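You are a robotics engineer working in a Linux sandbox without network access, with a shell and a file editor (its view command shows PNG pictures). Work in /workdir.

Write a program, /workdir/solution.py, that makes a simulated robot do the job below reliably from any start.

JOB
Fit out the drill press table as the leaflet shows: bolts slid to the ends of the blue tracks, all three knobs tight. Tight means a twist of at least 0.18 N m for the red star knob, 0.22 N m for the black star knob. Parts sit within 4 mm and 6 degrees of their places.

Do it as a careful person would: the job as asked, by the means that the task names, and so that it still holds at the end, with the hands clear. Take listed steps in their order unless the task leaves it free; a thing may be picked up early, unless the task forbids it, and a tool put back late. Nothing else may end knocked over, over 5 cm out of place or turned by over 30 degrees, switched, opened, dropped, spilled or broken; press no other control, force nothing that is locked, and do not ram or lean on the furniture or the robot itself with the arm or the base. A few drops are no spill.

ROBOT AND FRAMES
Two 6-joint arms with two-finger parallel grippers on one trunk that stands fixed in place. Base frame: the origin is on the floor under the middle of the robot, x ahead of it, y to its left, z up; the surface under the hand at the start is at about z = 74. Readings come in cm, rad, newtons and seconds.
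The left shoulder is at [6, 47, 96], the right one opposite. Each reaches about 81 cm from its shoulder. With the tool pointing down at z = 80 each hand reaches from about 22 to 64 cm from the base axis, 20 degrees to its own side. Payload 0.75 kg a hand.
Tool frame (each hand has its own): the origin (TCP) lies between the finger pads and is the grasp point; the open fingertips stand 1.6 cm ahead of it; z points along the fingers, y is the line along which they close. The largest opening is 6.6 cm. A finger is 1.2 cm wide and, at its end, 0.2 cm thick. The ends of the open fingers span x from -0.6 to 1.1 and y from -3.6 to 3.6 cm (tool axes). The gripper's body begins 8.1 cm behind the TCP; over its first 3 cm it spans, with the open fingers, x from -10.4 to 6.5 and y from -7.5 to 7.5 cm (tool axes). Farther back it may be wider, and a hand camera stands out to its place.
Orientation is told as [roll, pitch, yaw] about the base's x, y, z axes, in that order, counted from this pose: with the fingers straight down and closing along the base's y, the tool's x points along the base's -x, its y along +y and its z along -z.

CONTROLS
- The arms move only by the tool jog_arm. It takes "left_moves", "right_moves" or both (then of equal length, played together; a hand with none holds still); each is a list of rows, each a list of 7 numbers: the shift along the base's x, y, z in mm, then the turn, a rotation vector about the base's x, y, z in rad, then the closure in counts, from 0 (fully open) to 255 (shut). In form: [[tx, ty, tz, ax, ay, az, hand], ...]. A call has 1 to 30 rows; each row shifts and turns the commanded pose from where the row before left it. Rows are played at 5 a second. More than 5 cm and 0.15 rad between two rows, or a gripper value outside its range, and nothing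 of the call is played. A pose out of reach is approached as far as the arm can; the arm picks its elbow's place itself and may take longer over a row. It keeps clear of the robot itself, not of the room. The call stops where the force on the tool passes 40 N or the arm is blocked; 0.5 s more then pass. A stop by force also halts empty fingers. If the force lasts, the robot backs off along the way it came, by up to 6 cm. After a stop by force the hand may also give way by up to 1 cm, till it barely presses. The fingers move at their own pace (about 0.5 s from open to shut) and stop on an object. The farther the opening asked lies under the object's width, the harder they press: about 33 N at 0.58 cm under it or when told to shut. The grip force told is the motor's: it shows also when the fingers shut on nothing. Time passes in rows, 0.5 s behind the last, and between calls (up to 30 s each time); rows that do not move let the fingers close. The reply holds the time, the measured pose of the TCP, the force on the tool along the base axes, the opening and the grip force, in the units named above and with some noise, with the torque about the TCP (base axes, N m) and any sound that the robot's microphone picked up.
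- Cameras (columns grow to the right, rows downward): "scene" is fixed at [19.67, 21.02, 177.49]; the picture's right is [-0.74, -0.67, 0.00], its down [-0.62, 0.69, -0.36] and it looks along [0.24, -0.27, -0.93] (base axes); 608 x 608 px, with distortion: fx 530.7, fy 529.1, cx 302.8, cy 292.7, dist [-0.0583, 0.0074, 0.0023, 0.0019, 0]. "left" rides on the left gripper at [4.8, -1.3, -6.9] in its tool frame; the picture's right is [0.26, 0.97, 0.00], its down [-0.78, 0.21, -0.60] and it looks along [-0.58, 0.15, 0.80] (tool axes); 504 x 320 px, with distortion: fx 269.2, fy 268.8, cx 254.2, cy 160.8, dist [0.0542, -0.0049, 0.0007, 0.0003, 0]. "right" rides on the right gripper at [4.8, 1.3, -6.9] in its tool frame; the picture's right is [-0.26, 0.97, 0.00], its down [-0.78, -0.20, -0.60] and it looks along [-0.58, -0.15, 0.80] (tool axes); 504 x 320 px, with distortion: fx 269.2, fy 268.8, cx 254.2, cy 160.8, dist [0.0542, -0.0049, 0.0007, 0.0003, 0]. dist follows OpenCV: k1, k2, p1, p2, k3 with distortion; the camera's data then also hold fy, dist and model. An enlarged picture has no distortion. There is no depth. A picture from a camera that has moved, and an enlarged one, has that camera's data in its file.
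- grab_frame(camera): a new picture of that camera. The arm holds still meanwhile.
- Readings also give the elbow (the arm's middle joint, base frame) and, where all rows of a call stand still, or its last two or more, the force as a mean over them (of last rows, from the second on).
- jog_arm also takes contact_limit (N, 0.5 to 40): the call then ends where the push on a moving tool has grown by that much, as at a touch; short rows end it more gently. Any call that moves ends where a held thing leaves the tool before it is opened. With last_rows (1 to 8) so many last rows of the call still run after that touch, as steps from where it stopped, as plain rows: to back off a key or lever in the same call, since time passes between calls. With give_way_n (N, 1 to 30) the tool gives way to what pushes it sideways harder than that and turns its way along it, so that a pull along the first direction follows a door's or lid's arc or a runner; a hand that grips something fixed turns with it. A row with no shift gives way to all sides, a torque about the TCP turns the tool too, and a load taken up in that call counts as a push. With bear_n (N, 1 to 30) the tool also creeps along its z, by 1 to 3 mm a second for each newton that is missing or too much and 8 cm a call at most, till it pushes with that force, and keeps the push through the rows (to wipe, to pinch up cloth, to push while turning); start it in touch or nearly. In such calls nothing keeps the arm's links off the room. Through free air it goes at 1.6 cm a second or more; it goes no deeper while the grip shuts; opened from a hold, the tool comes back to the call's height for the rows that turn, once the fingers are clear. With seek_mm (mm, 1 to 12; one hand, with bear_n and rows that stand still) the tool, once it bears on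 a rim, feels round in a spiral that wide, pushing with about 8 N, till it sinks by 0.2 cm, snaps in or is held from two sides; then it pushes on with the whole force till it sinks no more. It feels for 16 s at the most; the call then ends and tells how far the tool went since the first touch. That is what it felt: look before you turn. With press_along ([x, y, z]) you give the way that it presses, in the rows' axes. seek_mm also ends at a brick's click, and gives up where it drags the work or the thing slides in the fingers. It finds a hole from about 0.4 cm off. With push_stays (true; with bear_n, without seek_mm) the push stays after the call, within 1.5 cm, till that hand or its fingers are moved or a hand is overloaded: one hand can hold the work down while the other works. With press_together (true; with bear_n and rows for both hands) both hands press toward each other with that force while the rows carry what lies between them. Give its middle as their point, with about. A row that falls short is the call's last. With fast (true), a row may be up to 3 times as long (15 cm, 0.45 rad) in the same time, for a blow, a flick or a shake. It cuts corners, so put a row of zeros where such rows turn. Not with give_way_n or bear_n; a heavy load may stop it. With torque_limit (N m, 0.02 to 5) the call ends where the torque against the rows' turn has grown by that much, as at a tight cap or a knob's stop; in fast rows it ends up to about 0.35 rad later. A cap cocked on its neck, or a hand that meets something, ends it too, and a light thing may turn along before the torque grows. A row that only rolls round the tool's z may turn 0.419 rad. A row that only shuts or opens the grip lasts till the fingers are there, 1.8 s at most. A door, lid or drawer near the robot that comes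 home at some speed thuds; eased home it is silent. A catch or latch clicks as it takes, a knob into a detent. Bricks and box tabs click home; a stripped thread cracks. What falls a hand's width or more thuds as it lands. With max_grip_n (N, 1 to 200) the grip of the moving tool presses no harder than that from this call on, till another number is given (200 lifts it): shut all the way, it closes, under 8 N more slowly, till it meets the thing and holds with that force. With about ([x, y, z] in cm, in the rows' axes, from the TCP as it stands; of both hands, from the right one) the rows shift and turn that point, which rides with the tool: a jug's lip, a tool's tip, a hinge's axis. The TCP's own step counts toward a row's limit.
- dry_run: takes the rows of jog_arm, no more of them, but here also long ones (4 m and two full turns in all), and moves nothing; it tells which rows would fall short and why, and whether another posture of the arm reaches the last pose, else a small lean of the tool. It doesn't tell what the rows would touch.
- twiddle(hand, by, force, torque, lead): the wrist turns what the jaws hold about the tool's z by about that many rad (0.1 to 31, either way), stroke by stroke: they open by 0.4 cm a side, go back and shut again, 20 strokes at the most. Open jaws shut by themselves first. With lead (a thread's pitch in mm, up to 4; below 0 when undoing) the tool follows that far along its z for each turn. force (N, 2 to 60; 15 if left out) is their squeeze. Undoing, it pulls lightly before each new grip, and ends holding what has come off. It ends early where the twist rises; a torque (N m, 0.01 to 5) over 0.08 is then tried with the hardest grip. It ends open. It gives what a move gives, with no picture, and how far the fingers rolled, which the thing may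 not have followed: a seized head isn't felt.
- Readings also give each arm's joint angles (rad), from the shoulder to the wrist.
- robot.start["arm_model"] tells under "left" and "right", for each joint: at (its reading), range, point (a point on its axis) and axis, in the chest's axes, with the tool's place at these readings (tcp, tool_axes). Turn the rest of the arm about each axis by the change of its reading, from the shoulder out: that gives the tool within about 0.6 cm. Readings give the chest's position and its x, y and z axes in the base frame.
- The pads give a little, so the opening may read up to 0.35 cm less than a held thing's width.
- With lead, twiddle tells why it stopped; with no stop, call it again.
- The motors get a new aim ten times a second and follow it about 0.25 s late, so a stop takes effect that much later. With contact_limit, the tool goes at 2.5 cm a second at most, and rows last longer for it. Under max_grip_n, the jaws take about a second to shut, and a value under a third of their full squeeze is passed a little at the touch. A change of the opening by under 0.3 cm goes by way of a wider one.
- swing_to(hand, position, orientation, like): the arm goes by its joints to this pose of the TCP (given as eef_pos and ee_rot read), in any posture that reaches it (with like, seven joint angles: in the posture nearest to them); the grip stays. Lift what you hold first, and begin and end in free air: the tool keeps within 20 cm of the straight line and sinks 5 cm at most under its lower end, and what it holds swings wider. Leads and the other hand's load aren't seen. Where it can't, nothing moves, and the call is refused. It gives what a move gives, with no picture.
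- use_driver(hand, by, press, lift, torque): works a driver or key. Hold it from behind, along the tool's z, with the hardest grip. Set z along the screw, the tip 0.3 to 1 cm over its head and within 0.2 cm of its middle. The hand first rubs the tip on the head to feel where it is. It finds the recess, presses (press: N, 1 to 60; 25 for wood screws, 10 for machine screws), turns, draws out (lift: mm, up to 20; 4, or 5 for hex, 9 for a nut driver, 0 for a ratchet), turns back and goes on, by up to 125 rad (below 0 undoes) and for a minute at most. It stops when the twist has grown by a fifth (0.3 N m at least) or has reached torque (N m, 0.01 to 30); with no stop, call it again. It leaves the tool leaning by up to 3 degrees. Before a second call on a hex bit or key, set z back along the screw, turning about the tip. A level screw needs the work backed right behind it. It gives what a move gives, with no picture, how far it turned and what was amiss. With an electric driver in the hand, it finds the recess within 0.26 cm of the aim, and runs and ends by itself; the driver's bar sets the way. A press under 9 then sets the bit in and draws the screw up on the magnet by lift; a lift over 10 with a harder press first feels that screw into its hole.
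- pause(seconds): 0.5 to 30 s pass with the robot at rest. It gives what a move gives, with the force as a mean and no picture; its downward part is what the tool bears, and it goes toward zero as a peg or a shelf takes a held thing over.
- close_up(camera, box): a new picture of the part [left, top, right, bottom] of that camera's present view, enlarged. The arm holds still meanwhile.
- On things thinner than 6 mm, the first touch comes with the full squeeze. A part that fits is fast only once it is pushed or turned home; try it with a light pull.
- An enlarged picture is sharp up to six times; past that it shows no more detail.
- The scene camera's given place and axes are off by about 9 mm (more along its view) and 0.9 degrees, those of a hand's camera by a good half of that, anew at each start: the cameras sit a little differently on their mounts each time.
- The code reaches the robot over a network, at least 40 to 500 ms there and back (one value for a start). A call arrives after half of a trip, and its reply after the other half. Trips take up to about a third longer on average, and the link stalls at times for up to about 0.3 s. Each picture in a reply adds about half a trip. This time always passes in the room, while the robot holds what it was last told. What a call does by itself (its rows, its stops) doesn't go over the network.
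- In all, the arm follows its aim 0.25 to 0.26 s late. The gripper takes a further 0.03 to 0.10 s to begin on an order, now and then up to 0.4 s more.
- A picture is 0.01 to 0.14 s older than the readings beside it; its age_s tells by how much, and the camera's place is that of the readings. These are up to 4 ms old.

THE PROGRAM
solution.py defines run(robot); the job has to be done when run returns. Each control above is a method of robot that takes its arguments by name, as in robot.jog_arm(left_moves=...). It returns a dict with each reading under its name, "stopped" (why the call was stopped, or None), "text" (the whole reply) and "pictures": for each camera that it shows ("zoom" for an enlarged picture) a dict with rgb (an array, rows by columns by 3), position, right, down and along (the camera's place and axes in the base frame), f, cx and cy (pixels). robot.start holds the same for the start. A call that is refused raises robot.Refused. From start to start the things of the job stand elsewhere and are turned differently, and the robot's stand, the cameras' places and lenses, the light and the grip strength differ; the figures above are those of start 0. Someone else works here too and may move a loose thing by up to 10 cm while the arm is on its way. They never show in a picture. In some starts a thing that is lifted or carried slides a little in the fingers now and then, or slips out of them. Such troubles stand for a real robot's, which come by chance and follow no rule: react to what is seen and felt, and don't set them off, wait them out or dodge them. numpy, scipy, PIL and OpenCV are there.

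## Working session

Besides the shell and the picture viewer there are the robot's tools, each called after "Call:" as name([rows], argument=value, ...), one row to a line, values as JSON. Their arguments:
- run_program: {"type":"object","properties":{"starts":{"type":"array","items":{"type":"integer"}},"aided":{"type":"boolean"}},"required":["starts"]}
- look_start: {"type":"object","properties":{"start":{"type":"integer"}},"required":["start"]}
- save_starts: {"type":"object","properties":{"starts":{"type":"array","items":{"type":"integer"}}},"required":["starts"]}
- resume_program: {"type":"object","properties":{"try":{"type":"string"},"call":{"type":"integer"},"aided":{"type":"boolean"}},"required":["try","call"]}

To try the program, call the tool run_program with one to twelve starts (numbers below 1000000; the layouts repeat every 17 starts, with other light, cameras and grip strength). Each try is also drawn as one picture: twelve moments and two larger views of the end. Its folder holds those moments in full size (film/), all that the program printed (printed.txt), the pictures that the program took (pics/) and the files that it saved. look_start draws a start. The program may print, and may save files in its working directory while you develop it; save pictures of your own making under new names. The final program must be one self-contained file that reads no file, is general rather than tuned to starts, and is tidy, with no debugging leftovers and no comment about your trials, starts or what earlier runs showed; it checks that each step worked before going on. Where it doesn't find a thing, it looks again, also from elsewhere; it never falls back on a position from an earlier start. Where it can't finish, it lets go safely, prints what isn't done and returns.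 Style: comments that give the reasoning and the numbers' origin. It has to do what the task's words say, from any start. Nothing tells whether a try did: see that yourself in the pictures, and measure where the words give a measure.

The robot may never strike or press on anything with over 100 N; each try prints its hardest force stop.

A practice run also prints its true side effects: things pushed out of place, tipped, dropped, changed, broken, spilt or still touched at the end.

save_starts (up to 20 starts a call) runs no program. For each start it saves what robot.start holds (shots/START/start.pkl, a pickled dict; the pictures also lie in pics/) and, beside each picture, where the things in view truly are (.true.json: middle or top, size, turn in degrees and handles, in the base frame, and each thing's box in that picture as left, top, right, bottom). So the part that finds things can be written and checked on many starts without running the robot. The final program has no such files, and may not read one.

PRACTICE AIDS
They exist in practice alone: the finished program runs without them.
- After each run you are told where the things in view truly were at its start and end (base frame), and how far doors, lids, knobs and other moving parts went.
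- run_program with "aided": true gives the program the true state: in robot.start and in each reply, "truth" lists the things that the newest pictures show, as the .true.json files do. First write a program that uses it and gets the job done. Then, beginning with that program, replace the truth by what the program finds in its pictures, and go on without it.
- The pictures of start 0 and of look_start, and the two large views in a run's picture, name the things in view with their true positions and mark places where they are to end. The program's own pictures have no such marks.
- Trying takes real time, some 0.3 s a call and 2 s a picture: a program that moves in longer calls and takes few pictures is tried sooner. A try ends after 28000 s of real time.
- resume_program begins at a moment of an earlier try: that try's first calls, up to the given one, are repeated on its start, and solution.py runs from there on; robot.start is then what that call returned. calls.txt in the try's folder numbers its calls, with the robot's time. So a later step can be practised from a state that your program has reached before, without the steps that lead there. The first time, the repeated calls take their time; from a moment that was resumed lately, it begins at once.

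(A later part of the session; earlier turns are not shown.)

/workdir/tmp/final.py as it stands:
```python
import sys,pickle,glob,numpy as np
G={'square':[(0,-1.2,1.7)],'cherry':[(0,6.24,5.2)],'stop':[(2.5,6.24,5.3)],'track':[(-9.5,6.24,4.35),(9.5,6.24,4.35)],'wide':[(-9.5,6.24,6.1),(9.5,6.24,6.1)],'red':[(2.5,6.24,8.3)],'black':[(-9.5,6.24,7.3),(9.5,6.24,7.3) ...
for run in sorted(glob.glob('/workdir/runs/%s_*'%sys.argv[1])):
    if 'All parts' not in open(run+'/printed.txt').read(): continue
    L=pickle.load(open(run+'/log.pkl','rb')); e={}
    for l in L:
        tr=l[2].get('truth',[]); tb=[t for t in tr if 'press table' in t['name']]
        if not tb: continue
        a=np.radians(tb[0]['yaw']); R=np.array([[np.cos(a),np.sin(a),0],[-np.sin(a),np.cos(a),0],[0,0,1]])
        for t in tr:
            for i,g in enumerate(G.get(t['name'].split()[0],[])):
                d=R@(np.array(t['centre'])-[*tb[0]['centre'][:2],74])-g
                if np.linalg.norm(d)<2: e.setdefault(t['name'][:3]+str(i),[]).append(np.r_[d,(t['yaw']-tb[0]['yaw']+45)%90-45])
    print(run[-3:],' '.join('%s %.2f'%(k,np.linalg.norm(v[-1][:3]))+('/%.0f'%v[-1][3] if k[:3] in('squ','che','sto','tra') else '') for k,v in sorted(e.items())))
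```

Call:
run_program(starts=[201,203,205,206,210,306,309,311,313,315,316,318], aided=true)

```text
start 201: the program ran to its end; ended at 757 s after 414 calls; force stops 0; side effects: none; picture: runs/023_start201/film.png
truly, at the start (base frame, cm): drill press table middle [48.3, 9.7, 75.2], turned -180.0 degrees; square insert middle [58.1, 43.6, 74.7], turned -126.0 degrees; cherry fence middle [64.3, 29.8, 76.8], turned -158.0 degrees; stop block middle [37.0, 36.1, 75.9], turned 125.0 degrees; track bolt middle [54.0, -20.5, 77.2], turned -66.0 degrees; wide washer middle [58.1, -29.7, 76.3], turned -66.0 degrees; track bolt middle [56.0, -25.1, 77.2], turned -66.0 degrees; wide washer middle [60.1, -34.2, 76.3], turned -66.0 degrees; red star knob middle [41.8, -5.4, 75.1], turned 44.0 degrees; black star knob middle [40.7, -16.5, 75.1], turned 170.0 degrees; black star knob middle [31.7, -31.2, 75.1], turned -131.0 degrees; hardware board middle [57.1, -27.4, 75.1], turned -66.0 degrees
truly, at the end (base frame, cm): drill press table middle [38.3, -6.6, 75.2], turned -178.0 degrees; square insert middle [58.1, 43.6, 74.7], turned -126.0 degrees; cherry fence middle [64.3, 29.8, 76.8], turned -158.0 degrees; stop block middle [37.0, 36.1, 75.9], turned 125.0 degrees; track bolt middle [38.4, 0.0, 79.1], turned -68.0 degrees; wide washer middle [58.0, -29.7, 76.3], turned -66.0 degrees; track bolt middle [56.0, -25.1, 77.2], turned -66.0 degrees; wide washer middle [60.1, -34.2, 76.3], turned -66.0 degrees; red star knob middle [47.0, -26.1, 75.1], turned 30.0 degrees; black star knob middle [40.8, -22.0, 75.1], turned 150.0 degrees; black star knob middle [31.7, -31.2, 75.1], turned -131.0 degrees; oak tool handle middle [49.5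, -85.6, 80.5], turned -90.0 degrees; maple tool handle middle [49.5, -91.2, 80.5], turned -90.0 degrees
Trying again: the bolt is not where it was.
Trying again: no hand can take the fallen bolt where it has to go.
Trying again: no hand can take the fallen bolt where it has to go.
Trying again: no hand can take the fallen bolt where it has to go.
Trying again: no hand can take the fallen bolt where it has to go.
Trying again: the fallen bolt is not where it was.
Trying again: the fallen bolt is not where it was.
Giving up: no hand can take the fallen bolt where it has to go.
Not done: bolt, bolt, insert, fence, washer, washer, black knob, black knob, stop block, red knob
end; pictures 224 cpu 164 real 929

start 203: the program ran to its end; ended at 999 s after 494 calls; force stops 0; side effects: none; picture: runs/023_start203/film.png
truly, at the start (base frame, cm): drill press table middle [53.2, -0.1, 75.2], turned 170.0 degrees; square insert middle [41.4, 48.5, 74.7], turned 109.0 degrees; cherry fence middle [54.7, 23.3, 76.8], turned 179.0 degrees; stop block middle [31.7, 23.5, 75.9], turned -150.0 degrees; track bolt middle [58.7, -19.0, 77.2], turned -78.0 degrees; wide washer middle [60.7, -28.8, 76.3], turned -78.0 degrees; track bolt middle [59.7, -23.9, 77.2], turned -78.0 degrees; wide washer middle [61.7, -33.7, 76.3], turned -78.0 degrees; red star knob middle [46.0, -28.0, 75.1], turned -9.0 degrees; black star knob middle [28.3, -3.3, 75.1], turned 98.0 degrees; black star knob middle [41.1, -44.0, 75.1], turned 176.0 degrees; hardware board middle [60.2, -26.3, 75.1], turned -78.0 degrees
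truly, at the end (base frame, cm): drill press table middle [53.2, -0.1, 75.2], turned 170.0 degrees; square insert middle [41.4, 48.5, 74.7], turned 109.0 degrees; cherry fence middle [54.7, 23.3, 76.8], turned 179.0 degrees; stop block middle [31.7, 23.5, 75.9], turned -150.0 degrees; track bolt middle [58.7, -19.0, 77.2], turned -78.0 degrees; wide washer middle [60.7, -28.8, 76.3], turned -78.0 degrees; track bolt middle [59.7, -23.9, 77.2], turned -78.0 degrees; wide washer middle [61.7, -33.7, 76.3], turned -78.0 degrees; red star knob middle [46.0, -28.0, 75.1], turned -9.0 degrees; black star knob middle [35.1, -18.5, 75.1], turned 137.0 degrees; black star knob middle [41.1, -44.0, 75.1], turned 176.0 degrees; oak tool handle middle [49.5, -85.6, 80.5], turned -90.0 degrees; maple tool handle middle [49.5, -91.2, 80.5], turned -90.0 degrees; ebony tool handle middle [49.5, -96.8, 80.5], turned -90.0 degrees
Trying again: the black knob is not where it was.
Trying again: the fallen black knob could not be gripped.
Trying again: the fallen black knob could not be gripped.
Trying again: the fallen black knob could not be gripped.
Trying again: the fallen black knob could not be gripped.
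Trying again: the fallen black knob could not be gripped.
Trying again: the fallen black knob could not be gripped.
Giving up: the fallen black knob could not be gripped.
Not done: bolt, bolt, insert, fence, washer, washer, black knob, black knob, stop block, red knob
end; pictures 173 cpu 137 real 961

start 205: the program ran to its end; ended at 1662 s after 881 calls; force stops 0; side effects: none; picture: runs/023_start205/film.png
truly, at the start (base frame, cm): drill press table middle [45.1, 10.4, 75.2], turned 169.0 degrees; square insert middle [53.2, 28.5, 74.7], turned 107.0 degrees; cherry fence middle [38.7, 37.9, 76.8], turned -86.0 degrees; stop block middle [54.7, 37.3, 75.9], turned 148.0 degrees; track bolt middle [48.4, -19.2, 77.2], turned -88.0 degrees; wide washer middle [48.8, -29.2, 76.3], turned -88.0 degrees; track bolt middle [48.6, -24.2, 77.2], turned -88.0 degrees; wide washer middle [48.9, -34.2, 76.3], turned -88.0 degrees; red star knob middle [61.7, -34.3, 75.1], turned 94.0 degrees; black star knob middle [29.5, -15.7, 75.1], turned -152.0 degrees; black star knob middle [37.6, -17.5, 75.1], turned -134.0 degrees; hardware board middle [48.7, -26.7, 75.1], turned -88.0 degrees
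truly, at the end (base frame, cm): drill press table middle [38.0, -2.0, 75.2], turned 171.0 degrees; square insert middle [38.2, -0.9, 75.7], turned -10.0 degrees; cherry fence middle [36.9, -7.8, 79.2], turned 170.0 degrees; stop block middle [34.4, -7.3, 79.3], turned 169.0 degrees; track bolt middle [27.6, -6.1, 78.3], turned -9.0 degrees; wide washer middle [27.5, -6.1, 80.1], turned 58.0 degrees; track bolt middle [46.3, -9.6, 78.3], turned -9.0 degrees; wide washer middle [46.2, -9.6, 80.1], turned -56.0 degrees; red star knob middle [57.5, -42.0, 75.1], turned 121.0 degrees; black star knob middle [47.4, -49.9, 75.1], turned 0.0 degrees; black star knob middle [37.6, -17.5, 75.1], turned -134.0 degrees; oak tool handle middle [49.5, -85.6, 80.5], turned -90.0 degrees; maple tool handle middle [49.5, -91.2, 80.5], turned -90.0 degrees
Trying again: the washer is not where it was.
Trying again: the black knob is not where it was.
Trying again: the black knob is not where it was.
Trying again: the stop block is not where it was.
Trying again: the red knob is not where it was.
Not done: fence
end; pictures 299 cpu 214 real 1716

start 206: the program ran to its end; ended at 835 s after 443 calls; force stops 0; side effects: none; picture: runs/023_start206/film.png
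truly, at the start (base frame, cm): drill press table middle [49.2, 22.6, 75.2], turned 100.0 degrees; square insert middle [60.9, 50.2, 74.7], turned 161.0 degrees; cherry fence middle [40.9, 59.8, 76.8], turned -109.0 degrees; stop block middle [30.0, 32.7, 75.9], turned 53.0 degrees; track bolt middle [42.4, -3.6, 77.2], turned -110.0 degrees; wide washer middle [39.0, -13.0, 76.3], turned -110.0 degrees; track bolt middle [40.7, -8.3, 77.2], turned -110.0 degrees; wide washer middle [37.3, -17.7, 76.3], turned -110.0 degrees; red star knob middle [26.6, -28.7, 75.1], turned -161.0 degrees; black star knob middle [33.3, 6.1, 75.1], turned -82.0 degrees; black star knob middle [53.9, -6.4, 75.1], turned 71.0 degrees; hardware board middle [39.8, -10.7, 75.1], turned -110.0 degrees
truly, at the end (base frame, cm): drill press table middle [31.7, 14.8, 75.2], turned 98.0 degrees; square insert middle [32.9, 15.0, 75.7], turned 98.0 degrees; cherry fence middle [43.3, 44.7, 80.6], turned -154.0 degrees; stop block middle [45.6, 44.0, 75.9], turned 90.0 degrees; track bolt middle [24.2, 23.3, 78.3], turned -82.0 degrees; wide washer middle [38.9, -13.0, 76.3], turned -110.0 degrees; track bolt middle [27.0, 4.5, 78.3], turned -84.0 degrees; wide washer middle [37.2, -17.7, 76.3], turned -110.0 degrees; red star knob middle [26.6, -28.7, 75.1], turned -161.0 degrees; black star knob middle [37.1, 28.5, 77.5], turned -66.0 degrees; black star knob middle [53.9, -6.4, 75.1], turned 71.0 degrees; oak tool handle middle [44.5, -70.6, 80.5], turned -90.0 degrees; maple tool handle middle [44.5, -76.2, 80.5], turned -90.0 degrees; ebony tool handle middle [44.5, -81.8, 80.5], turned -90.0 degrees; drying board middle [44.5, -79.0, 74.8], turned -90.0 degrees; padauk tool handle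 middle [44.5, -87.4, 80.5], turned -90.0 degrees
Trying again: the stop block is not where it was.
Trying again: the black knob is not where it was.
Trying again: the bolt is not where it was.
Trying again: no hand can take the fallen bolt where it has to go.
Trying again: the fence is not where it was.
Trying again: no hand can take the fallen fence where it has to go.
Trying again: no hand can take the fallen fence where it has to go.
Trying again: no hand can take the fallen fence where it has to go.
Trying again: no hand can take the fallen fence where it has to go.
Trying again: no hand can take the fallen fence where it has to go.
Trying again: no hand can take the fallen fence where it has to go.
Giving up: no hand can take the fallen fence where it has to go.
Not done: fence, washer, washer, black knob, black knob, stop block, red knob
end; pictures 212 cpu 266 real 1187

start 210: the program ran to its end; ended at 1126 s after 663 calls; force stops 0; side effects: none; picture: runs/023_start210/film.png
truly, at the start (base frame, cm): drill press table middle [48.7, 13.2, 75.2], turned -171.0 degrees; square insert middle [26.5, 24.0, 74.7], turned 61.0 degrees; cherry fence middle [46.7, 32.4, 76.8], turned -174.0 degrees; stop block middle [40.2, 47.8, 75.9], turned 146.0 degrees; track bolt middle [56.6, -3.9, 77.2], turned -118.0 degrees; wide washer middle [52.0, -12.7, 76.3], turned -118.0 degrees; track bolt middle [54.3, -8.3, 77.2], turned -118.0 degrees; wide washer middle [49.7, -17.2, 76.3], turned -118.0 degrees; red star knob middle [26.7, -13.4, 75.1], turned 18.0 degrees; black star knob middle [31.8, -20.8, 75.1], turned -21.0 degrees; black star knob middle [46.4, -30.4, 75.1], turned -98.0 degrees; hardware board middle [53.2, -10.5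, 75.1], turned -118.0 degrees
truly, at the end (base frame, cm): drill press table middle [36.4, 10.2, 75.2], turned -165.0 degrees; square insert middle [36.1, 11.4, 75.7], turned -75.0 degrees; cherry fence middle [37.9, 4.1, 79.2], turned -165.0 degrees; stop block middle [35.5, 3.4, 79.3], turned 16.0 degrees; track bolt middle [47.1, 6.6, 78.3], turned 15.0 degrees; wide washer middle [47.1, 6.6, 80.1], turned -52.0 degrees; wide washer middle [28.6, 1.5, 80.1], turned -54.0 degrees; red star knob middle [29.8, 9.7, 77.5], turned 16.0 degrees; black star knob middle [31.8, -20.8, 75.1], turned -21.0 degrees; black star knob middle [42.0, -25.9, 75.1], turned -29.0 degrees; ebony tool handle middle [44.5, -81.8, 80.5], turned -90.0 degrees; drying board middle [44.5, -79.0, 74.8], turned -90.0 degrees; padauk tool handle middle [44.5, -87.4, 80.5], turned -90.0 degrees
Trying again: the insert is not where it was.
Trying again: the fence is not where it was.
Trying again: the black knob is not where it was.
Trying again: the red knob is not where it was.
All parts are in place and the knobs are tight.
end; pictures 230 cpu 172 real 1320

start 306: the program ran to its end; ended at 1442 s after 725 calls; force stops 0; side effects: none; picture: runs/023_start306/film.png
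truly, at the start (base frame, cm): drill press table middle [50.6, 2.0, 75.2], turned 98.0 degrees; square insert middle [49.4, 42.8, 74.7], turned -101.0 degrees; cherry fence middle [52.8, 25.4, 76.8], turned 1.0 degrees; stop block middle [35.6, 36.4, 75.9], turned -108.0 degrees; track bolt middle [43.7, -24.2, 77.2], turned -73.0 degrees; wide washer middle [46.6, -33.7, 76.3], turned -73.0 degrees; track bolt middle [45.2, -29.0, 77.2], turned -73.0 degrees; wide washer middle [48.1, -38.5, 76.3], turned -73.0 degrees; red star knob middle [71.0, -31.1, 75.1], turned 85.0 degrees; black star knob middle [55.3, -27.5, 75.1], turned 0.0 degrees; black star knob middle [33.1, -37.7, 75.1], turned -88.0 degrees; hardware board middle [45.9, -31.3, 75.1], turned -73.0 degrees
truly, at the end (base frame, cm): drill press table middle [33.3, -6.2, 75.2], turned 99.0 degrees; square insert middle [34.4, -6.0, 75.7], turned 99.0 degrees; cherry fence middle [27.1, -7.2, 79.2], turned 99.0 degrees; stop block middle [26.8, -4.7, 79.3], turned -80.0 degrees; wide washer middle [25.6, 2.2, 80.1], turned -35.0 degrees; wide washer middle [28.7, -16.6, 80.1], turned -35.0 degrees; red star knob middle [26.7, -4.7, 82.3], turned -56.0 degrees; black star knob middle [25.6, 2.2, 81.3], turned 10.0 degrees; black star knob middle [28.7, -16.6, 81.3], turned -113.0 degrees; oak tool handle middle [49.5, -85.6, 80.5], turned -90.0 degrees; maple tool handle middle [49.5, -91.2, 80.5], turned -90.0 degrees; ebony tool handle middle [49.5, -96.8, 80.5], turned -90.0 degrees
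All parts are in place and the knobs are tight.
end; pictures 155 cpu 104 real 1906

start 309: the program ran to its end; ended at 2116 s after 872 calls; force stops 0; side effects: none; picture: runs/023_start309/film.png
truly, at the start (base frame, cm): drill press table middle [47.8, 10.3, 75.2], turned -109.0 degrees; square insert middle [36.5, 49.5, 74.7], turned 48.0 degrees; cherry fence middle [54.6, 34.8, 76.8], turned -165.0 degrees; stop block middle [51.7, 47.0, 75.9], turned 110.0 degrees; track bolt middle [52.5, -10.5, 77.2], turned -90.0 degrees; wide washer middle [52.5, -20.5, 76.3], turned -90.0 degrees; track bolt middle [52.5, -15.5, 77.2], turned -90.0 degrees; wide washer middle [52.5, -25.5, 76.3], turned -90.0 degrees; red star knob middle [43.5, -28.8, 75.1], turned -26.0 degrees; black star knob middle [69.5, -23.9, 75.1], turned 111.0 degrees; black star knob middle [31.0, -17.9, 75.1], turned -41.0 degrees; hardware board middle [52.5, -18.0, 75.1], turned -90.0 degrees
truly, at the end (base frame, cm): drill press table middle [36.0, 9.4, 75.2], turned -108.0 degrees; square insert middle [34.9, 9.7, 75.7], turned -18.0 degrees; cherry fence middle [41.9, 7.3, 79.2], turned -108.0 degrees; stop block middle [41.1, 5.1, 79.3], turned 72.0 degrees; wide washer middle [39.0, -1.7, 80.1], turned 0.0 degrees; red star knob middle [41.2, 5.0, 82.3], turned -12.0 degrees; black star knob middle [38.9, -1.6, 81.3], turned 43.0 degrees; black star knob middle [44.9, 16.4, 81.3], turned -82.0 degrees; maple tool handle middle [49.5, -81.2, 80.5], turned -90.0 degrees; ebony tool handle middle [49.5, -86.8, 80.5], turned -90.0 degrees; drying board middle [49.5, -84.0, 74.8], turned -90.0 degrees; padauk tool handle middle [49.5, -92.4, 80.5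], turned -90.0 degrees
Trying again: the washer is not where it was.
Trying again: the fence has slid back.
All parts are in place and the knobs are tight.
end; pictures 199 cpu 155 real 2477

start 311: the program ran to its end; ended at 2310 s after 1209 calls; force stops 4, the hardest at 40 N; side effects: none; picture: runs/023_start311/film.png
truly, at the start (base frame, cm): drill press table middle [55.0, -4.1, 75.2], turned -94.0 degrees; square insert middle [50.4, 34.4, 74.7], turned -140.0 degrees; cherry fence middle [41.4, 18.0, 76.8], turned -8.0 degrees; stop block middle [60.4, 21.8, 75.9], turned -163.0 degrees; track bolt middle [46.7, -23.3, 77.2], turned -90.0 degrees; wide washer middle [46.7, -33.3, 76.3], turned -90.0 degrees; track bolt middle [46.7, -28.3, 77.2], turned -90.0 degrees; wide washer middle [46.7, -38.3, 76.3], turned -90.0 degrees; red star knob middle [36.0, -9.6, 75.1], turned -38.0 degrees; black star knob middle [38.1, -40.7, 75.1], turned 111.0 degrees; black star knob middle [45.0, -44.6, 75.1], turned 6.0 degrees; hardware board middle [46.7, -30.8, 75.1], turned -90.0 degrees
truly, at the end (base frame, cm): drill press table middle [37.7, 2.6, 75.2], turned -88.0 degrees; square insert middle [36.5, 2.6, 75.7], turned -178.0 degrees; cherry fence middle [44.0, 2.8, 79.2], turned -88.0 degrees; stop block middle [44.1, 0.4, 79.3], turned -87.0 degrees; wide washer middle [43.6, 12.3, 80.1], turned -170.0 degrees; wide washer middle [44.4, -6.7, 80.1], turned -27.0 degrees; red star knob middle [39.0, -23.6, 75.1], turned -89.0 degrees; black star knob middle [43.5, 12.3, 81.3], turned 178.0 degrees; black star knob middle [44.3, -6.7, 81.3], turned -1.0 degrees; hardware board middle [46.7, -30.8, 75.1], turned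 -90.0 degrees; fence leaflet middle [78.8, -3.9, 87.3], turned -91.0 degrees
Trying again: the red knob is not where it was.
Trying again: the table is not where it was.
Trying again: the table is not where it was.
Trying again: no hand can take the red knob where it has to go.
Trying again: no hand can take the red knob where it has to go.
Trying again: no hand can take the red knob where it has to go.
Trying again: no hand can take the red knob where it has to go.
Trying again: no hand can take the red knob where it has to go.
Trying again: no hand can take the red knob where it has to go.
Trying again: no hand can take the red knob where it has to go.
KeyboardInterrupt('too many failures') at run:2742 run:2759 run:2581 do:2564 attempt:2558 print:2729
end; pictures 306 cpu 187 real 2619

start 313: the program ran to its end; ended at 2061 s after 1050 calls; force stops 7, the hardest at 40 N; side effects: none; picture: runs/023_start313/film.png
truly, at the start (base frame, cm): drill press table middle [53.5, 0.0, 75.2], turned -91.0 degrees; square insert middle [55.9, 41.4, 74.7], turned 128.0 degrees; cherry fence middle [46.3, 20.2, 76.8], turned -170.0 degrees; stop block middle [63.9, 32.2, 75.9], turned 177.0 degrees; track bolt middle [54.0, -21.5, 77.2], turned -72.0 degrees; wide washer middle [57.1, -31.0, 76.3], turned -72.0 degrees; track bolt middle [55.5, -26.2, 77.2], turned -72.0 degrees; wide washer middle [58.7, -35.7, 76.3], turned -72.0 degrees; red star knob middle [40.5, -17.9, 75.1], turned -91.0 degrees; black star knob middle [42.1, -35.0, 75.1], turned -133.0 degrees; black star knob middle [30.6, -30.0, 75.1], turned 142.0 degrees; hardware board middle [56.3, -28.6, 75.1], turned -72.0 degrees
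truly, at the end (base frame, cm): drill press table middle [44.6, 28.0, 75.2], turned -77.0 degrees; square insert middle [43.5, 27.7, 75.7], turned 13.0 degrees; cherry fence middle [50.7, 29.3, 79.2], turned -78.0 degrees; stop block middle [51.2, 26.8, 79.3], turned -78.0 degrees; wide washer middle [56.3, 24.4, 74.1], turned 125.0 degrees; red star knob middle [51.2, 26.9, 82.3], turned -41.0 degrees; black star knob middle [52.7, 20.1, 81.1], turned -95.0 degrees; black star knob middle [48.6, 38.6, 81.3], turned -142.0 degrees; oak tool handle middle [49.5, -85.6, 80.5], turned -90.0 degrees; maple tool handle middle [49.5, -91.2, 80.5], turned -90.0 degrees; ebony tool handle middle [49.5, -96.8, 80.5], turned -90.0 degrees
Trying again: the table is not where it was.
Trying again: the table is not where it was.
Trying again: the table is not where it was.
All parts are in place and the knobs are tight.
end; pictures 238 cpu 202 real 2794

start 315: the program ran to its end; ended at 1657 s after 816 calls; force stops 0; side effects: none; picture: runs/023_start315/film.png
truly, at the start (base frame, cm): drill press table middle [45.0, 3.9, 75.2], turned 58.0 degrees; square insert middle [32.8, 25.8, 74.7], turned 72.0 degrees; cherry fence middle [53.4, 27.5, 76.8], turned -5.0 degrees; stop block middle [55.0, 41.9, 75.9], turned 5.0 degrees; track bolt middle [55.9, -18.5, 77.2], turned -91.0 degrees; wide washer middle [55.6, -28.5, 76.3], turned -91.0 degrees; track bolt middle [55.8, -23.5, 77.2], turned -91.0 degrees; wide washer middle [55.5, -33.5, 76.3], turned -91.0 degrees; red star knob middle [39.0, -27.3, 75.1], turned -67.0 degrees; black star knob middle [45.9, -29.6, 75.1], turned -5.0 degrees; black star knob middle [44.3, -39.9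, 75.1], turned 148.0 degrees; hardware board middle [55.7, -26.0, 75.1], turned -91.0 degrees
truly, at the end (base frame, cm): drill press table middle [37.2, 7.9, 75.2], turned 63.0 degrees; square insert middle [38.3, 7.4, 75.7], turned 63.0 degrees; cherry fence middle [31.6, 10.7, 79.2], turned 63.0 degrees; stop block middle [32.7, 13.0, 79.3], turned 63.0 degrees; wide washer middle [27.4, 2.2, 80.1], turned -28.0 degrees; red star knob middle [32.7, 12.9, 82.3], turned -81.0 degrees; black star knob middle [35.9, 19.2, 81.3], turned -33.0 degrees; black star knob middle [27.4, 2.2, 81.3], turned 127.0 degrees; oak tool handle middle [49.5, -85.6, 80.5], turned -90.0 degrees; maple tool handle middle [49.5, -91.2, 80.5], turned -90.0 degrees
All parts are in place and the knobs are tight.
end; pictures 188 cpu 135 real 2067

start 316: the program ran to its end; ended at 1594 s after 806 calls; force stops 0; side effects: none; picture: runs/023_start316/film.png
truly, at the start (base frame, cm): drill press table middle [47.3, 12.4, 75.2], turned 79.0 degrees; square insert middle [40.3, 41.9, 74.7], turned -114.0 degrees; cherry fence middle [46.2, 33.3, 76.8], turned 4.0 degrees; stop block middle [53.5, 48.5, 75.9], turned -24.0 degrees; track bolt middle [41.9, -9.1, 77.2], turned -66.0 degrees; wide washer middle [46.0, -18.2, 76.3], turned -66.0 degrees; track bolt middle [44.0, -13.6, 77.2], turned -66.0 degrees; wide washer middle [48.1, -22.7, 76.3], turned -66.0 degrees; red star knob middle [29.0, 12.3, 75.1], turned 59.0 degrees; black star knob middle [64.9, -22.6, 75.1], turned -44.0 degrees; black star knob middle [39.8, -37.8, 75.1], turned 176.0 degrees; hardware board middle [45.0, -15.9, 75.1], turned -66.0 degrees
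truly, at the end (base frame, cm): drill press table middle [33.7, 13.2, 75.2], turned 80.0 degrees; square insert middle [34.9, 13.0, 75.7], turned -100.0 degrees; cherry fence middle [27.6, 14.3, 79.2], turned 80.0 degrees; stop block middle [28.0, 16.8, 79.3], turned -100.0 degrees; wide washer middle [25.9, 4.9, 80.1], turned -58.0 degrees; red star knob middle [28.0, 16.7, 82.3], turned 56.0 degrees; black star knob middle [29.2, 23.6, 81.3], turned -12.0 degrees; black star knob middle [25.9, 4.9, 81.3], turned 171.0 degrees; maple tool handle middle [49.5, -81.2, 80.5], turned -90.0 degrees; ebony tool handle middle [49.5, -86.8, 80.5], turned -90.0 degrees; drying board middle [49.5, -84.0, 74.8], turned -90.0 degrees; padauk tool handle middle [49.5, -92.4, 80.5], turned -90.0 degrees
All parts are in place and the knobs are tight.
end; pictures 182 cpu 121 real 2010

start 318: the program ran to its end; ended at 1611 s after 759 calls; force stops 0; side effects: none; picture: runs/023_start318/film.png
truly, at the start (base frame, cm): drill press table middle [51.6, -2.5, 75.2], turned 178.0 degrees; square insert middle [46.6, 21.3, 74.7], turned -99.0 degrees; cherry fence middle [62.1, 26.9, 76.8], turned 81.0 degrees; stop block middle [32.0, 23.7, 75.9], turned 47.0 degrees; track bolt middle [57.2, -20.6, 77.2], turned -64.0 degrees; wide washer middle [61.6, -29.7, 76.3], turned -64.0 degrees; track bolt middle [59.4, -25.1, 77.2], turned -64.0 degrees; wide washer middle [63.7, -34.2, 76.3], turned -64.0 degrees; red star knob middle [31.2, -22.9, 75.1], turned 175.0 degrees; black star knob middle [45.1, -43.3, 75.1], turned 93.0 degrees; black star knob middle [45.8, -23.2, 75.1], turned 176.0 degrees; hardware board middle [60.5, -27.4, 75.1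], turned -64.0 degrees
truly, at the end (base frame, cm): drill press table middle [39.4, -7.8, 75.2], turned 179.0 degrees; square insert middle [39.4, -6.6, 75.7], turned 178.0 degrees; cherry fence middle [39.2, -14.1, 79.2], turned 179.0 degrees; stop block middle [36.6, -14.0, 79.3], turned -1.0 degrees; wide washer middle [29.7, -13.8, 80.1], turned -19.0 degrees; wide washer middle [48.7, -14.3, 80.1], turned -64.0 degrees; red star knob middle [36.7, -14.0, 82.3], turned 155.0 degrees; black star knob middle [48.7, -14.2, 81.3], turned 64.0 degrees; black star knob middle [29.7, -13.8, 81.3], turned 135.0 degrees; oak tool handle middle [49.5, -85.6, 80.5], turned -90.0 degrees; maple tool handle middle [49.5, -91.2, 80.5], turned -90.0 degrees
All parts are in place and the knobs are tight.
end; pictures 171 cpu 113 real 2051
```

```bash
cd /workdir; python3 tmp/final.py 023 2>&1 | cut -c1-200; grep -v 'confirm\|tighten' runs/023_start313/trace.txt | grep -n 'stopped\|!!\|washer\|route\|pull' | cut -c1-230
```

```text
210 che0 0.14/0 squ0 0.04/0 sto0 0.16/1 tra0 0.11/0 tra1 0.19/0 wid0 0.10 wid1 0.32
306 bla0 0.09 bla1 0.05 che0 0.04/0 red0 0.05 squ0 0.09/0 sto0 0.05/1 tra0 0.10/-5 tra1 0.07/-5 wid0 0.09 wid1 0.05
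309 bla0 0.11 bla1 0.11 che0 0.18/0 red0 0.10 squ0 0.08/0 sto0 0.06/0 tra0 0.12/-6 tra1 0.12/-6 wid0 0.11 wid1 0.14
313 bla0 0.08 bla1 0.24 che0 0.11/-1 red0 0.08 squ0 0.08/0 sto0 0.17/-1 tra0 0.10/-5 tra1 0.14/-6 wid0 0.17 wid1 0.84
315 bla0 0.10 bla1 0.05 che0 0.05/0 red0 0.10 squ0 0.05/0 sto0 0.08/0 tra0 0.11/-5 tra1 0.07/-5 wid0 0.10 wid1 0.05
316 bla0 0.03 bla1 0.04 che0 0.05/0 red0 0.05 squ0 0.02/0 sto0 0.06/0 tra0 0.06/-6 tra1 0.06/-6 wid0 0.03 wid1 0.04
318 bla0 0.09 bla1 0.12 che0 0.11/0 red0 0.09 squ0 0.02/-1 sto0 0.19/0 tra0 0.10/-6 tra1 0.13/-6 wid0 0.13 wid1 0.12
4:[42 t73] route [-18.   -1.5   0. ] ['red knob'] <>
11:[66 t109] route [-18.   -1.5   0. ] [] <>
13:[86 t144] pull tab 0.4/-1 har 0.9/-1 fen 0.4/-1 ins 0.8/-1 sto 0.8/-1 bla 0.8/-1 bla 1.0/-1 red 0.5/-1 leaf True off [-16  -1   1   2 -45 -56] [-34  -5  11  63  33 -27] <table 0.88>
14:[86 t144] route [0. 0. 0.] [] <>
17:   #101 jog_arm stops so far: 1, the hardest at 40 N | stopped in row 6 (right hand): the force on the tool passed its limit at 40 N (the readings are from after the stop); the commanded pose is now the measured one
51:[265 t460] grasp right washer True gap 2.18 lean 25 miss [0.06 0.06 0.12] <hardw 0.95, washe 1.00, hardw 0.84, washe 0.96, washe 0.92>
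55:[280 t484] inspect True [-0.05 -0.06 -0.01] washer bel [-9.58  6.12  6.12] y30 t0.2 | true-bel [ 0.06  0.15 -0.02] y-6 tilt 0 <bolt 1.00, table 0.90, fence 0.99, bolt 1.00, washe 0.75 0.85>
56:[290 t502] grasp right washer True gap 2.28 lean 0 miss [0.01 0.   0.08] <hardw 0.90, washe 1.00, hardw 0.88, washe 0.97, washe 0.96>
61:[307 t526] inspect True [-0.05 -0.01 -0.02] washer bel [9.36 6.15 6.1 ] y45 t0.1 | true-bel [ 0.13 -0.01 -0.  ] y-1 tilt 0 <bolt -1.00, table 1.00, fence 0.89, bolt 1.00, washe 0.91>
75:   #360 jog_arm stops so far: 2, the hardest at 40 N | stopped in row 11 (left hand): the force on the tool passed its limit at 40 N (the readings are from after the stop); the commanded pose is now the measured one
76:   #362 jog_arm stops so far: 3, the hardest at 40 N | stopped in row 18 (left hand): the force on the tool passed its limit at 40 N (the readings are from after the stop); the commanded pose is now the measured one
78:   #366 jog_arm stops so far: 4, the hardest at 40 N | stopped in row 4 (left hand): the force on the tool passed its limit at 40 N (the readings are from after the stop); the commanded pose is now the measured one
79:[367 t638] !! Trying again: the table is not where it was. <black 0.71 0.75 0.74, table 0.13 0.47>
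81:   #370 swing_to stops so far: 5, the hardest at 40 N | stopped (left hand): the force on the tool passed its limit at 40 N (the readings are from after the stop); the commanded pose is now the measured one
82:   #371 jog_arm stops so far: 6, the hardest at 40 N | stopped in row 4 (left hand): the force on the tool passed its limit at 40 N (the readings are from after the stop); the commanded pose is now the measured one
83:   #374 jog_arm stops so far: 7, the hardest at 40 N | stopped in row 4 (left hand): the force on the tool passed its limit at 40 N (the readings are from after the stop); the commanded pose is now the measured one
90:[401 t724] !! Trying again: the table is not where it was. <black 0.57 0.58 0.58 0.58 0.55, table 0.29 0.32>
102:[431 t809] !! Trying again: the table is not where it was. <black 0.54 0.61 0.64 0.60 0.60, table 0.36 0.37>
140:   #635 jog_arm stops so far: 7, the hardest at 40 N | stopped in row 22 (left hand): the torque grew by the amount asked; the commanded pose is now the measured one
163:   #826 jog_arm stops so far: 7, the hardest at 40 N | stopped in row 5 (left hand): the torque grew by the amount asked; the commanded pose is now the measured one
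195:   #1023 jog_arm stops so far: 7, the hardest at 40 N | stopped in row 29 (left hand): the torque grew by the amount asked; the commanded pose is now the measured one
```

```bash
cd /workdir && grep -v 'tighten' runs/023_start311/trace.txt | grep -n 'stopped\|!!\|red k.*True\|red k.*False\|relocate\|set_aside\|route\|pull\|heard' | cut -c1-200
```

```text
19:[41 t76] route [-19.5   1.5   0. ] ['red knob'] <>
20:[47 t88] !! Trying again: the red knob is not where it was. <red k 1.00, red k -1.00 -1.00>
22:[56 t105] recognise red knob False <red k 1.00, red k -1.00 -1.00, red k -1.00 -1.00, red k -1.00 -1.00>
24:[61 t115] relocate red knob bel [ 16.71 -19.84   1.08] y116 t0.1 | true-bel [0.17 0.27 0.02] y0 tilt 0 <fence 0.49, inser 1.00, stop  0.89, black 1.00, black 1.00>
25:[61 t115] route [-19.5   1.5   0. ] ['red knob'] <>
26:[70 t137] grasp right red knob True gap 2.65 lean 0 miss [-0.08 -0.04  0.09] <red k 1.00, red k 0.83, red k 0.80>
31:[85 t160] set_aside red knob bel [ 20.57 -15.14   1.1 ] y125 t0.1 | true-bel [ 0.12  0.41 -0.  ] y1 tilt 0 <>
32:[85 t160] route [-19.5   1.5   0. ] [] <>
34:[106 t199] pull tab 0.5/-0 har 0.8/-1 fen 0.5/-1 ins 0.7/-1 sto 0.8/-1 bla 0.9/-1 bla 1.0/-1 red 0.3/-0 leaf True off [ -9   4  -7  -1 -21 -15] [ -6   2  11 -18  11  21] <table 0.90>
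35:[106 t199] route [0. 0. 0.] [] <>
87:[349 t652] set_aside black knob bel [ 0.12 -6.62  3.5 ] y150 t0.0 | true-bel [ 0.06  0.01 -0.  ] y0 tilt 0 <>
93:   #377 jog_arm stops so far: 1, the hardest at 40 N | stopped in row 4 (left hand): the force on the tool passed its limit at 40 N (the readings are from after the stop); the commanded pose is now
96:[385 t739] !! Trying again: the table is not where it was. <black 0.66 0.63 0.64 0.63, table 0.24 -1.00>
98:   #388 swing_to stops so far: 2, the hardest at 40 N | stopped (left hand): the force on the tool passed its limit at 40 N (the readings are from after the stop); the commanded pose is now the mea
99:   #389 jog_arm stops so far: 3, the hardest at 40 N | stopped in row 4 (left hand): the force on the tool passed its limit at 40 N (the readings are from after the stop); the commanded pose is now
100:   #392 jog_arm stops so far: 4, the hardest at 40 N | stopped in row 4 (left hand): the force on the tool passed its limit at 40 N (the readings are from after the stop); the commanded pose is no
103:[406 t786] relocate table bel [0.  0.  1.2] y-0 t0.0 | true-bel [-0.  0. -0.] y0 tilt 0 <hardw 1.00, stop  0.87, black 1.00, red k 0.88>
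115:   #496 jog_arm stops so far: 4, the hardest at 40 N | stopped in row 30 (left hand): the torque grew by the amount asked; the commanded pose is now the measured one
129:   #616 jog_arm stops so far: 4, the hardest at 40 N | stopped in row 21 (right hand): the torque grew by the amount asked; the commanded pose is now the measured one
130:   #622 jog_arm stops so far: 4, the hardest at 40 N | stopped in row 14 (right hand): the torque grew by the amount asked; the commanded pose is now the measured one
133:[651 t1394] !! Trying again: the table is not where it was. <stop  0.96, table 0.12 0.48>
137:[656 t1406] relocate table bel [-0.  -0.   1.2] y0 t0.0 | true-bel [ 0.  0. -0.] y0 tilt 0 <hardw 1.00, red k 0.88>
143:[686 t1470] grasp right red knob True gap 2.62 lean 0 miss [0.04 0.01 0.07] <red k 1.00, red k 0.87, red k 0.83>
148:[701 t1494] set_aside red knob bel [26.04 -0.25  1.07] y59 t0.2 | true-bel [0.17 0.47 0.03] y0 tilt 0 <>
149:[711 t1511] grasp right red knob True gap 2.62 lean 0 miss [0.03 0.   0.09] <red k 1.00, red k 0.86, red k 0.77>
154:[726 t1534] set_aside red knob bel [25.91 -0.14  1.07] y59 t0.2 | true-bel [0.1  0.47 0.03] y1 tilt 0 <>
155:[736 t1548] grasp right red knob True gap 2.64 lean 0 miss [-0.04 -0.04  0.11] <red k 1.00, red k 0.88, red k 0.82>
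160:[750 t1568] set_aside red knob bel [26.   -0.28  1.07] y60 t0.2 | true-bel [0.12 0.42 0.03] y0 tilt 0 <>
161:[750 t1568] !! Trying again: no hand can take the red knob where it has to go. <>
163:[762 t1586] grasp right red knob True gap 2.61 lean 0 miss [0.04 0.03 0.14] <red k 1.00, red k 0.84, red k 0.84>
168:[777 t1611] set_aside red knob bel [25.91 -0.15  1.07] y-2 t0.2 | true-bel [0.21 0.5  0.03] y1 tilt 0 <>
169:[787 t1628] grasp right red knob True gap 2.59 lean 0 miss [-0.01  0.    0.1 ] <red k 1.00, red k 0.89, red k 0.86>
174:[802 t1651] set_aside red knob bel [26.01 -0.04  1.07] y-2 t0.2 | true-bel [0.11 0.49 0.03] y1 tilt 0 <>
175:[812 t1666] grasp right red knob True gap 2.65 lean 0 miss [-0.07 -0.05  0.06] <red k 1.00, red k 0.91, red k 0.83>
180:[827 t1689] set_aside red knob bel [25.97 -0.03  1.07] y-1 t0.2 | true-bel [0.15 0.48 0.03] y1 tilt 0 <>
181:[827 t1689] !! Trying again: no hand can take the red knob where it has to go. <>
183:[839 t1708] grasp right red knob True gap 2.60 lean 0 miss [0.11 0.07 0.11] <red k 1.00, red k 0.88, red k 0.83>
188:[853 t1730] set_aside red knob bel [26.01 -0.12  1.07] y-62 t0.2 | true-bel [0.21 0.48 0.03] y1 tilt 0 <>
189:[864 t1749] grasp right red knob True gap 2.61 lean 0 miss [0.03 0.01 0.06] <red k 1.00, red k 0.85, red k 0.83>
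194:[879 t1774] set_aside red knob bel [26.08 -0.1   1.07] y-121 t0.2 | true-bel [0.24 0.45 0.03] y0 tilt 0 <>
195:[889 t1790] grasp right red knob True gap 2.61 lean 0 miss [0.04 0.02 0.06] <red k 0.95, red k 0.90, red k 0.85>
200:[904 t1813] set_aside red knob bel [25.95 -0.07  1.07] y-122 t0.2 | true-bel [0.17 0.53 0.03] y1 tilt 0 <>
201:[904 t1813] !! Trying again: no hand can take the red knob where it has to go. <>
203:[916 t1831] grasp right red knob True gap 2.64 lean 0 miss [-0.06 -0.04  0.16] <red k 1.00, red k 0.86, red k 0.79>
208:[931 t1857] set_aside red knob bel [26.01 -0.06  1.07] y179 t0.2 | true-bel [0.2  0.52 0.03] y0 tilt 0 <>
209:[941 t1874] grasp right red knob True gap 2.61 lean 1 miss [-0.05 -0.04  0.05] <red k 1.00, red k 0.90, red k 0.82>
214:[956 t1898] set_aside red knob bel [25.98 -0.05  1.07] y119 t0.2 | true-bel [0.24 0.51 0.03] y1 tilt 0 <>
215:[966 t1915] grasp right red knob True gap 2.64 lean 0 miss [-0.05 -0.03  0.12] <red k 1.00, red k 0.87, red k 0.82>
220:[980 t1936] set_aside red knob bel [26.05 -0.06  1.07] y119 t0.2 | true-bel [0.07 0.53 0.03] y0 tilt 0 <>
221:[980 t1936] !! Trying again: no hand can take the red knob where it has to go. <>
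223:[993 t1957] grasp right red knob True gap 2.62 lean 0 miss [-0.04 -0.04  0.09] <red k 1.00, red k 0.87, red k 0.83>
228:[1008 t1982] set_aside red knob bel [25.84  0.12  1.07] y59 t0.2 | true-bel [0.18 0.55 0.03] y1 tilt 0 <>
229:[1018 t1999] grasp right red knob True gap 2.63 lean 0 miss [0.07 0.03 0.08] <red k 1.00, red k 0.90, red k 0.80>
234:[1032 t2021] set_aside red knob bel [26.03  0.06  1.07] y-2 t0.2 | true-bel [0.19 0.51 0.03] y1 tilt 0 <>
235:[1042 t2038] grasp right red knob True gap 2.62 lean 0 miss [ 0.01 -0.    0.13] <red k 1.00, red k 0.91, red k 0.86>
240:[1056 t2061] set_aside red knob bel [25.98  0.03  1.07] y-61 t0.2 | true-bel [0.24 0.54 0.03] y1 tilt 0 <>
241:[1056 t2061] !! Trying again: no hand can take the red knob where it has to go. <>
243:[1068 t2081] grasp right red knob True gap 2.62 lean 0 miss [-0.05 -0.03  0.03] <red k 1.00, red k 0.85, red k 0.83>
248:[1083 t2103] set_aside red knob bel [26.03  0.1   1.07] y-61 t0.2 | true-bel [0.1  0.48 0.03] y0 tilt 0 <>
249:[1094 t2121] grasp right red knob True gap 2.64 lean 0 miss [-0.01 -0.    0.07] <red k 1.00, red k 0.85, red k 0.83>
254:[1108 t2144] set_aside red knob bel [26.04  0.04  1.07] y-122 t0.2 | true-bel [0.28 0.53 0.03] y1 tilt 0 <>
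255:[1118 t2161] grasp right red knob True gap 2.63 lean 0 miss [-0.   -0.02  0.1 ] <red k 1.00, red k 0.88, red k 0.81>
260:[1133 t2184] set_aside red knob bel [25.99 -0.01  1.07] y-121 t0.2 | true-bel [0.13 0.49 0.03] y1 tilt 0 <>
261:[1133 t2184] !! Trying again: no hand can take the red knob where it has to go. <>
263:[1145 t2201] grasp right red knob True gap 2.61 lean 0 miss [0.12 0.07 0.08] <red k 1.00, red k 0.85, red k 0.80>
268:[1160 t2227] set_aside red knob bel [25.96  0.06  1.07] y179 t0.2 | true-bel [0.26 0.52 0.03] y1 tilt 0 <>
269:[1170 t2243] grasp right red knob True gap 2.60 lean 0 miss [0.03 0.02 0.12] <red k 1.00, red k 0.88, red k 0.86>
274:[1184 t2267] set_aside red knob bel [26.03 -0.01  1.07] y119 t0.2 | true-bel [0.29 0.59 0.03] y1 tilt 0 <>
275:[1195 t2288] grasp right red knob True gap 2.60 lean 0 miss [0.02 0.01 0.05] <red k 1.00, red k 0.86, red k 0.82>
280:[1209 t2310] set_aside red knob bel [26.    0.13  1.07] y58 t0.2 | true-bel [0.22 0.54 0.03] y1 tilt 0 <>
281:[1209 t2310] !! Trying again: no hand can take the red knob where it has to go. <>
```

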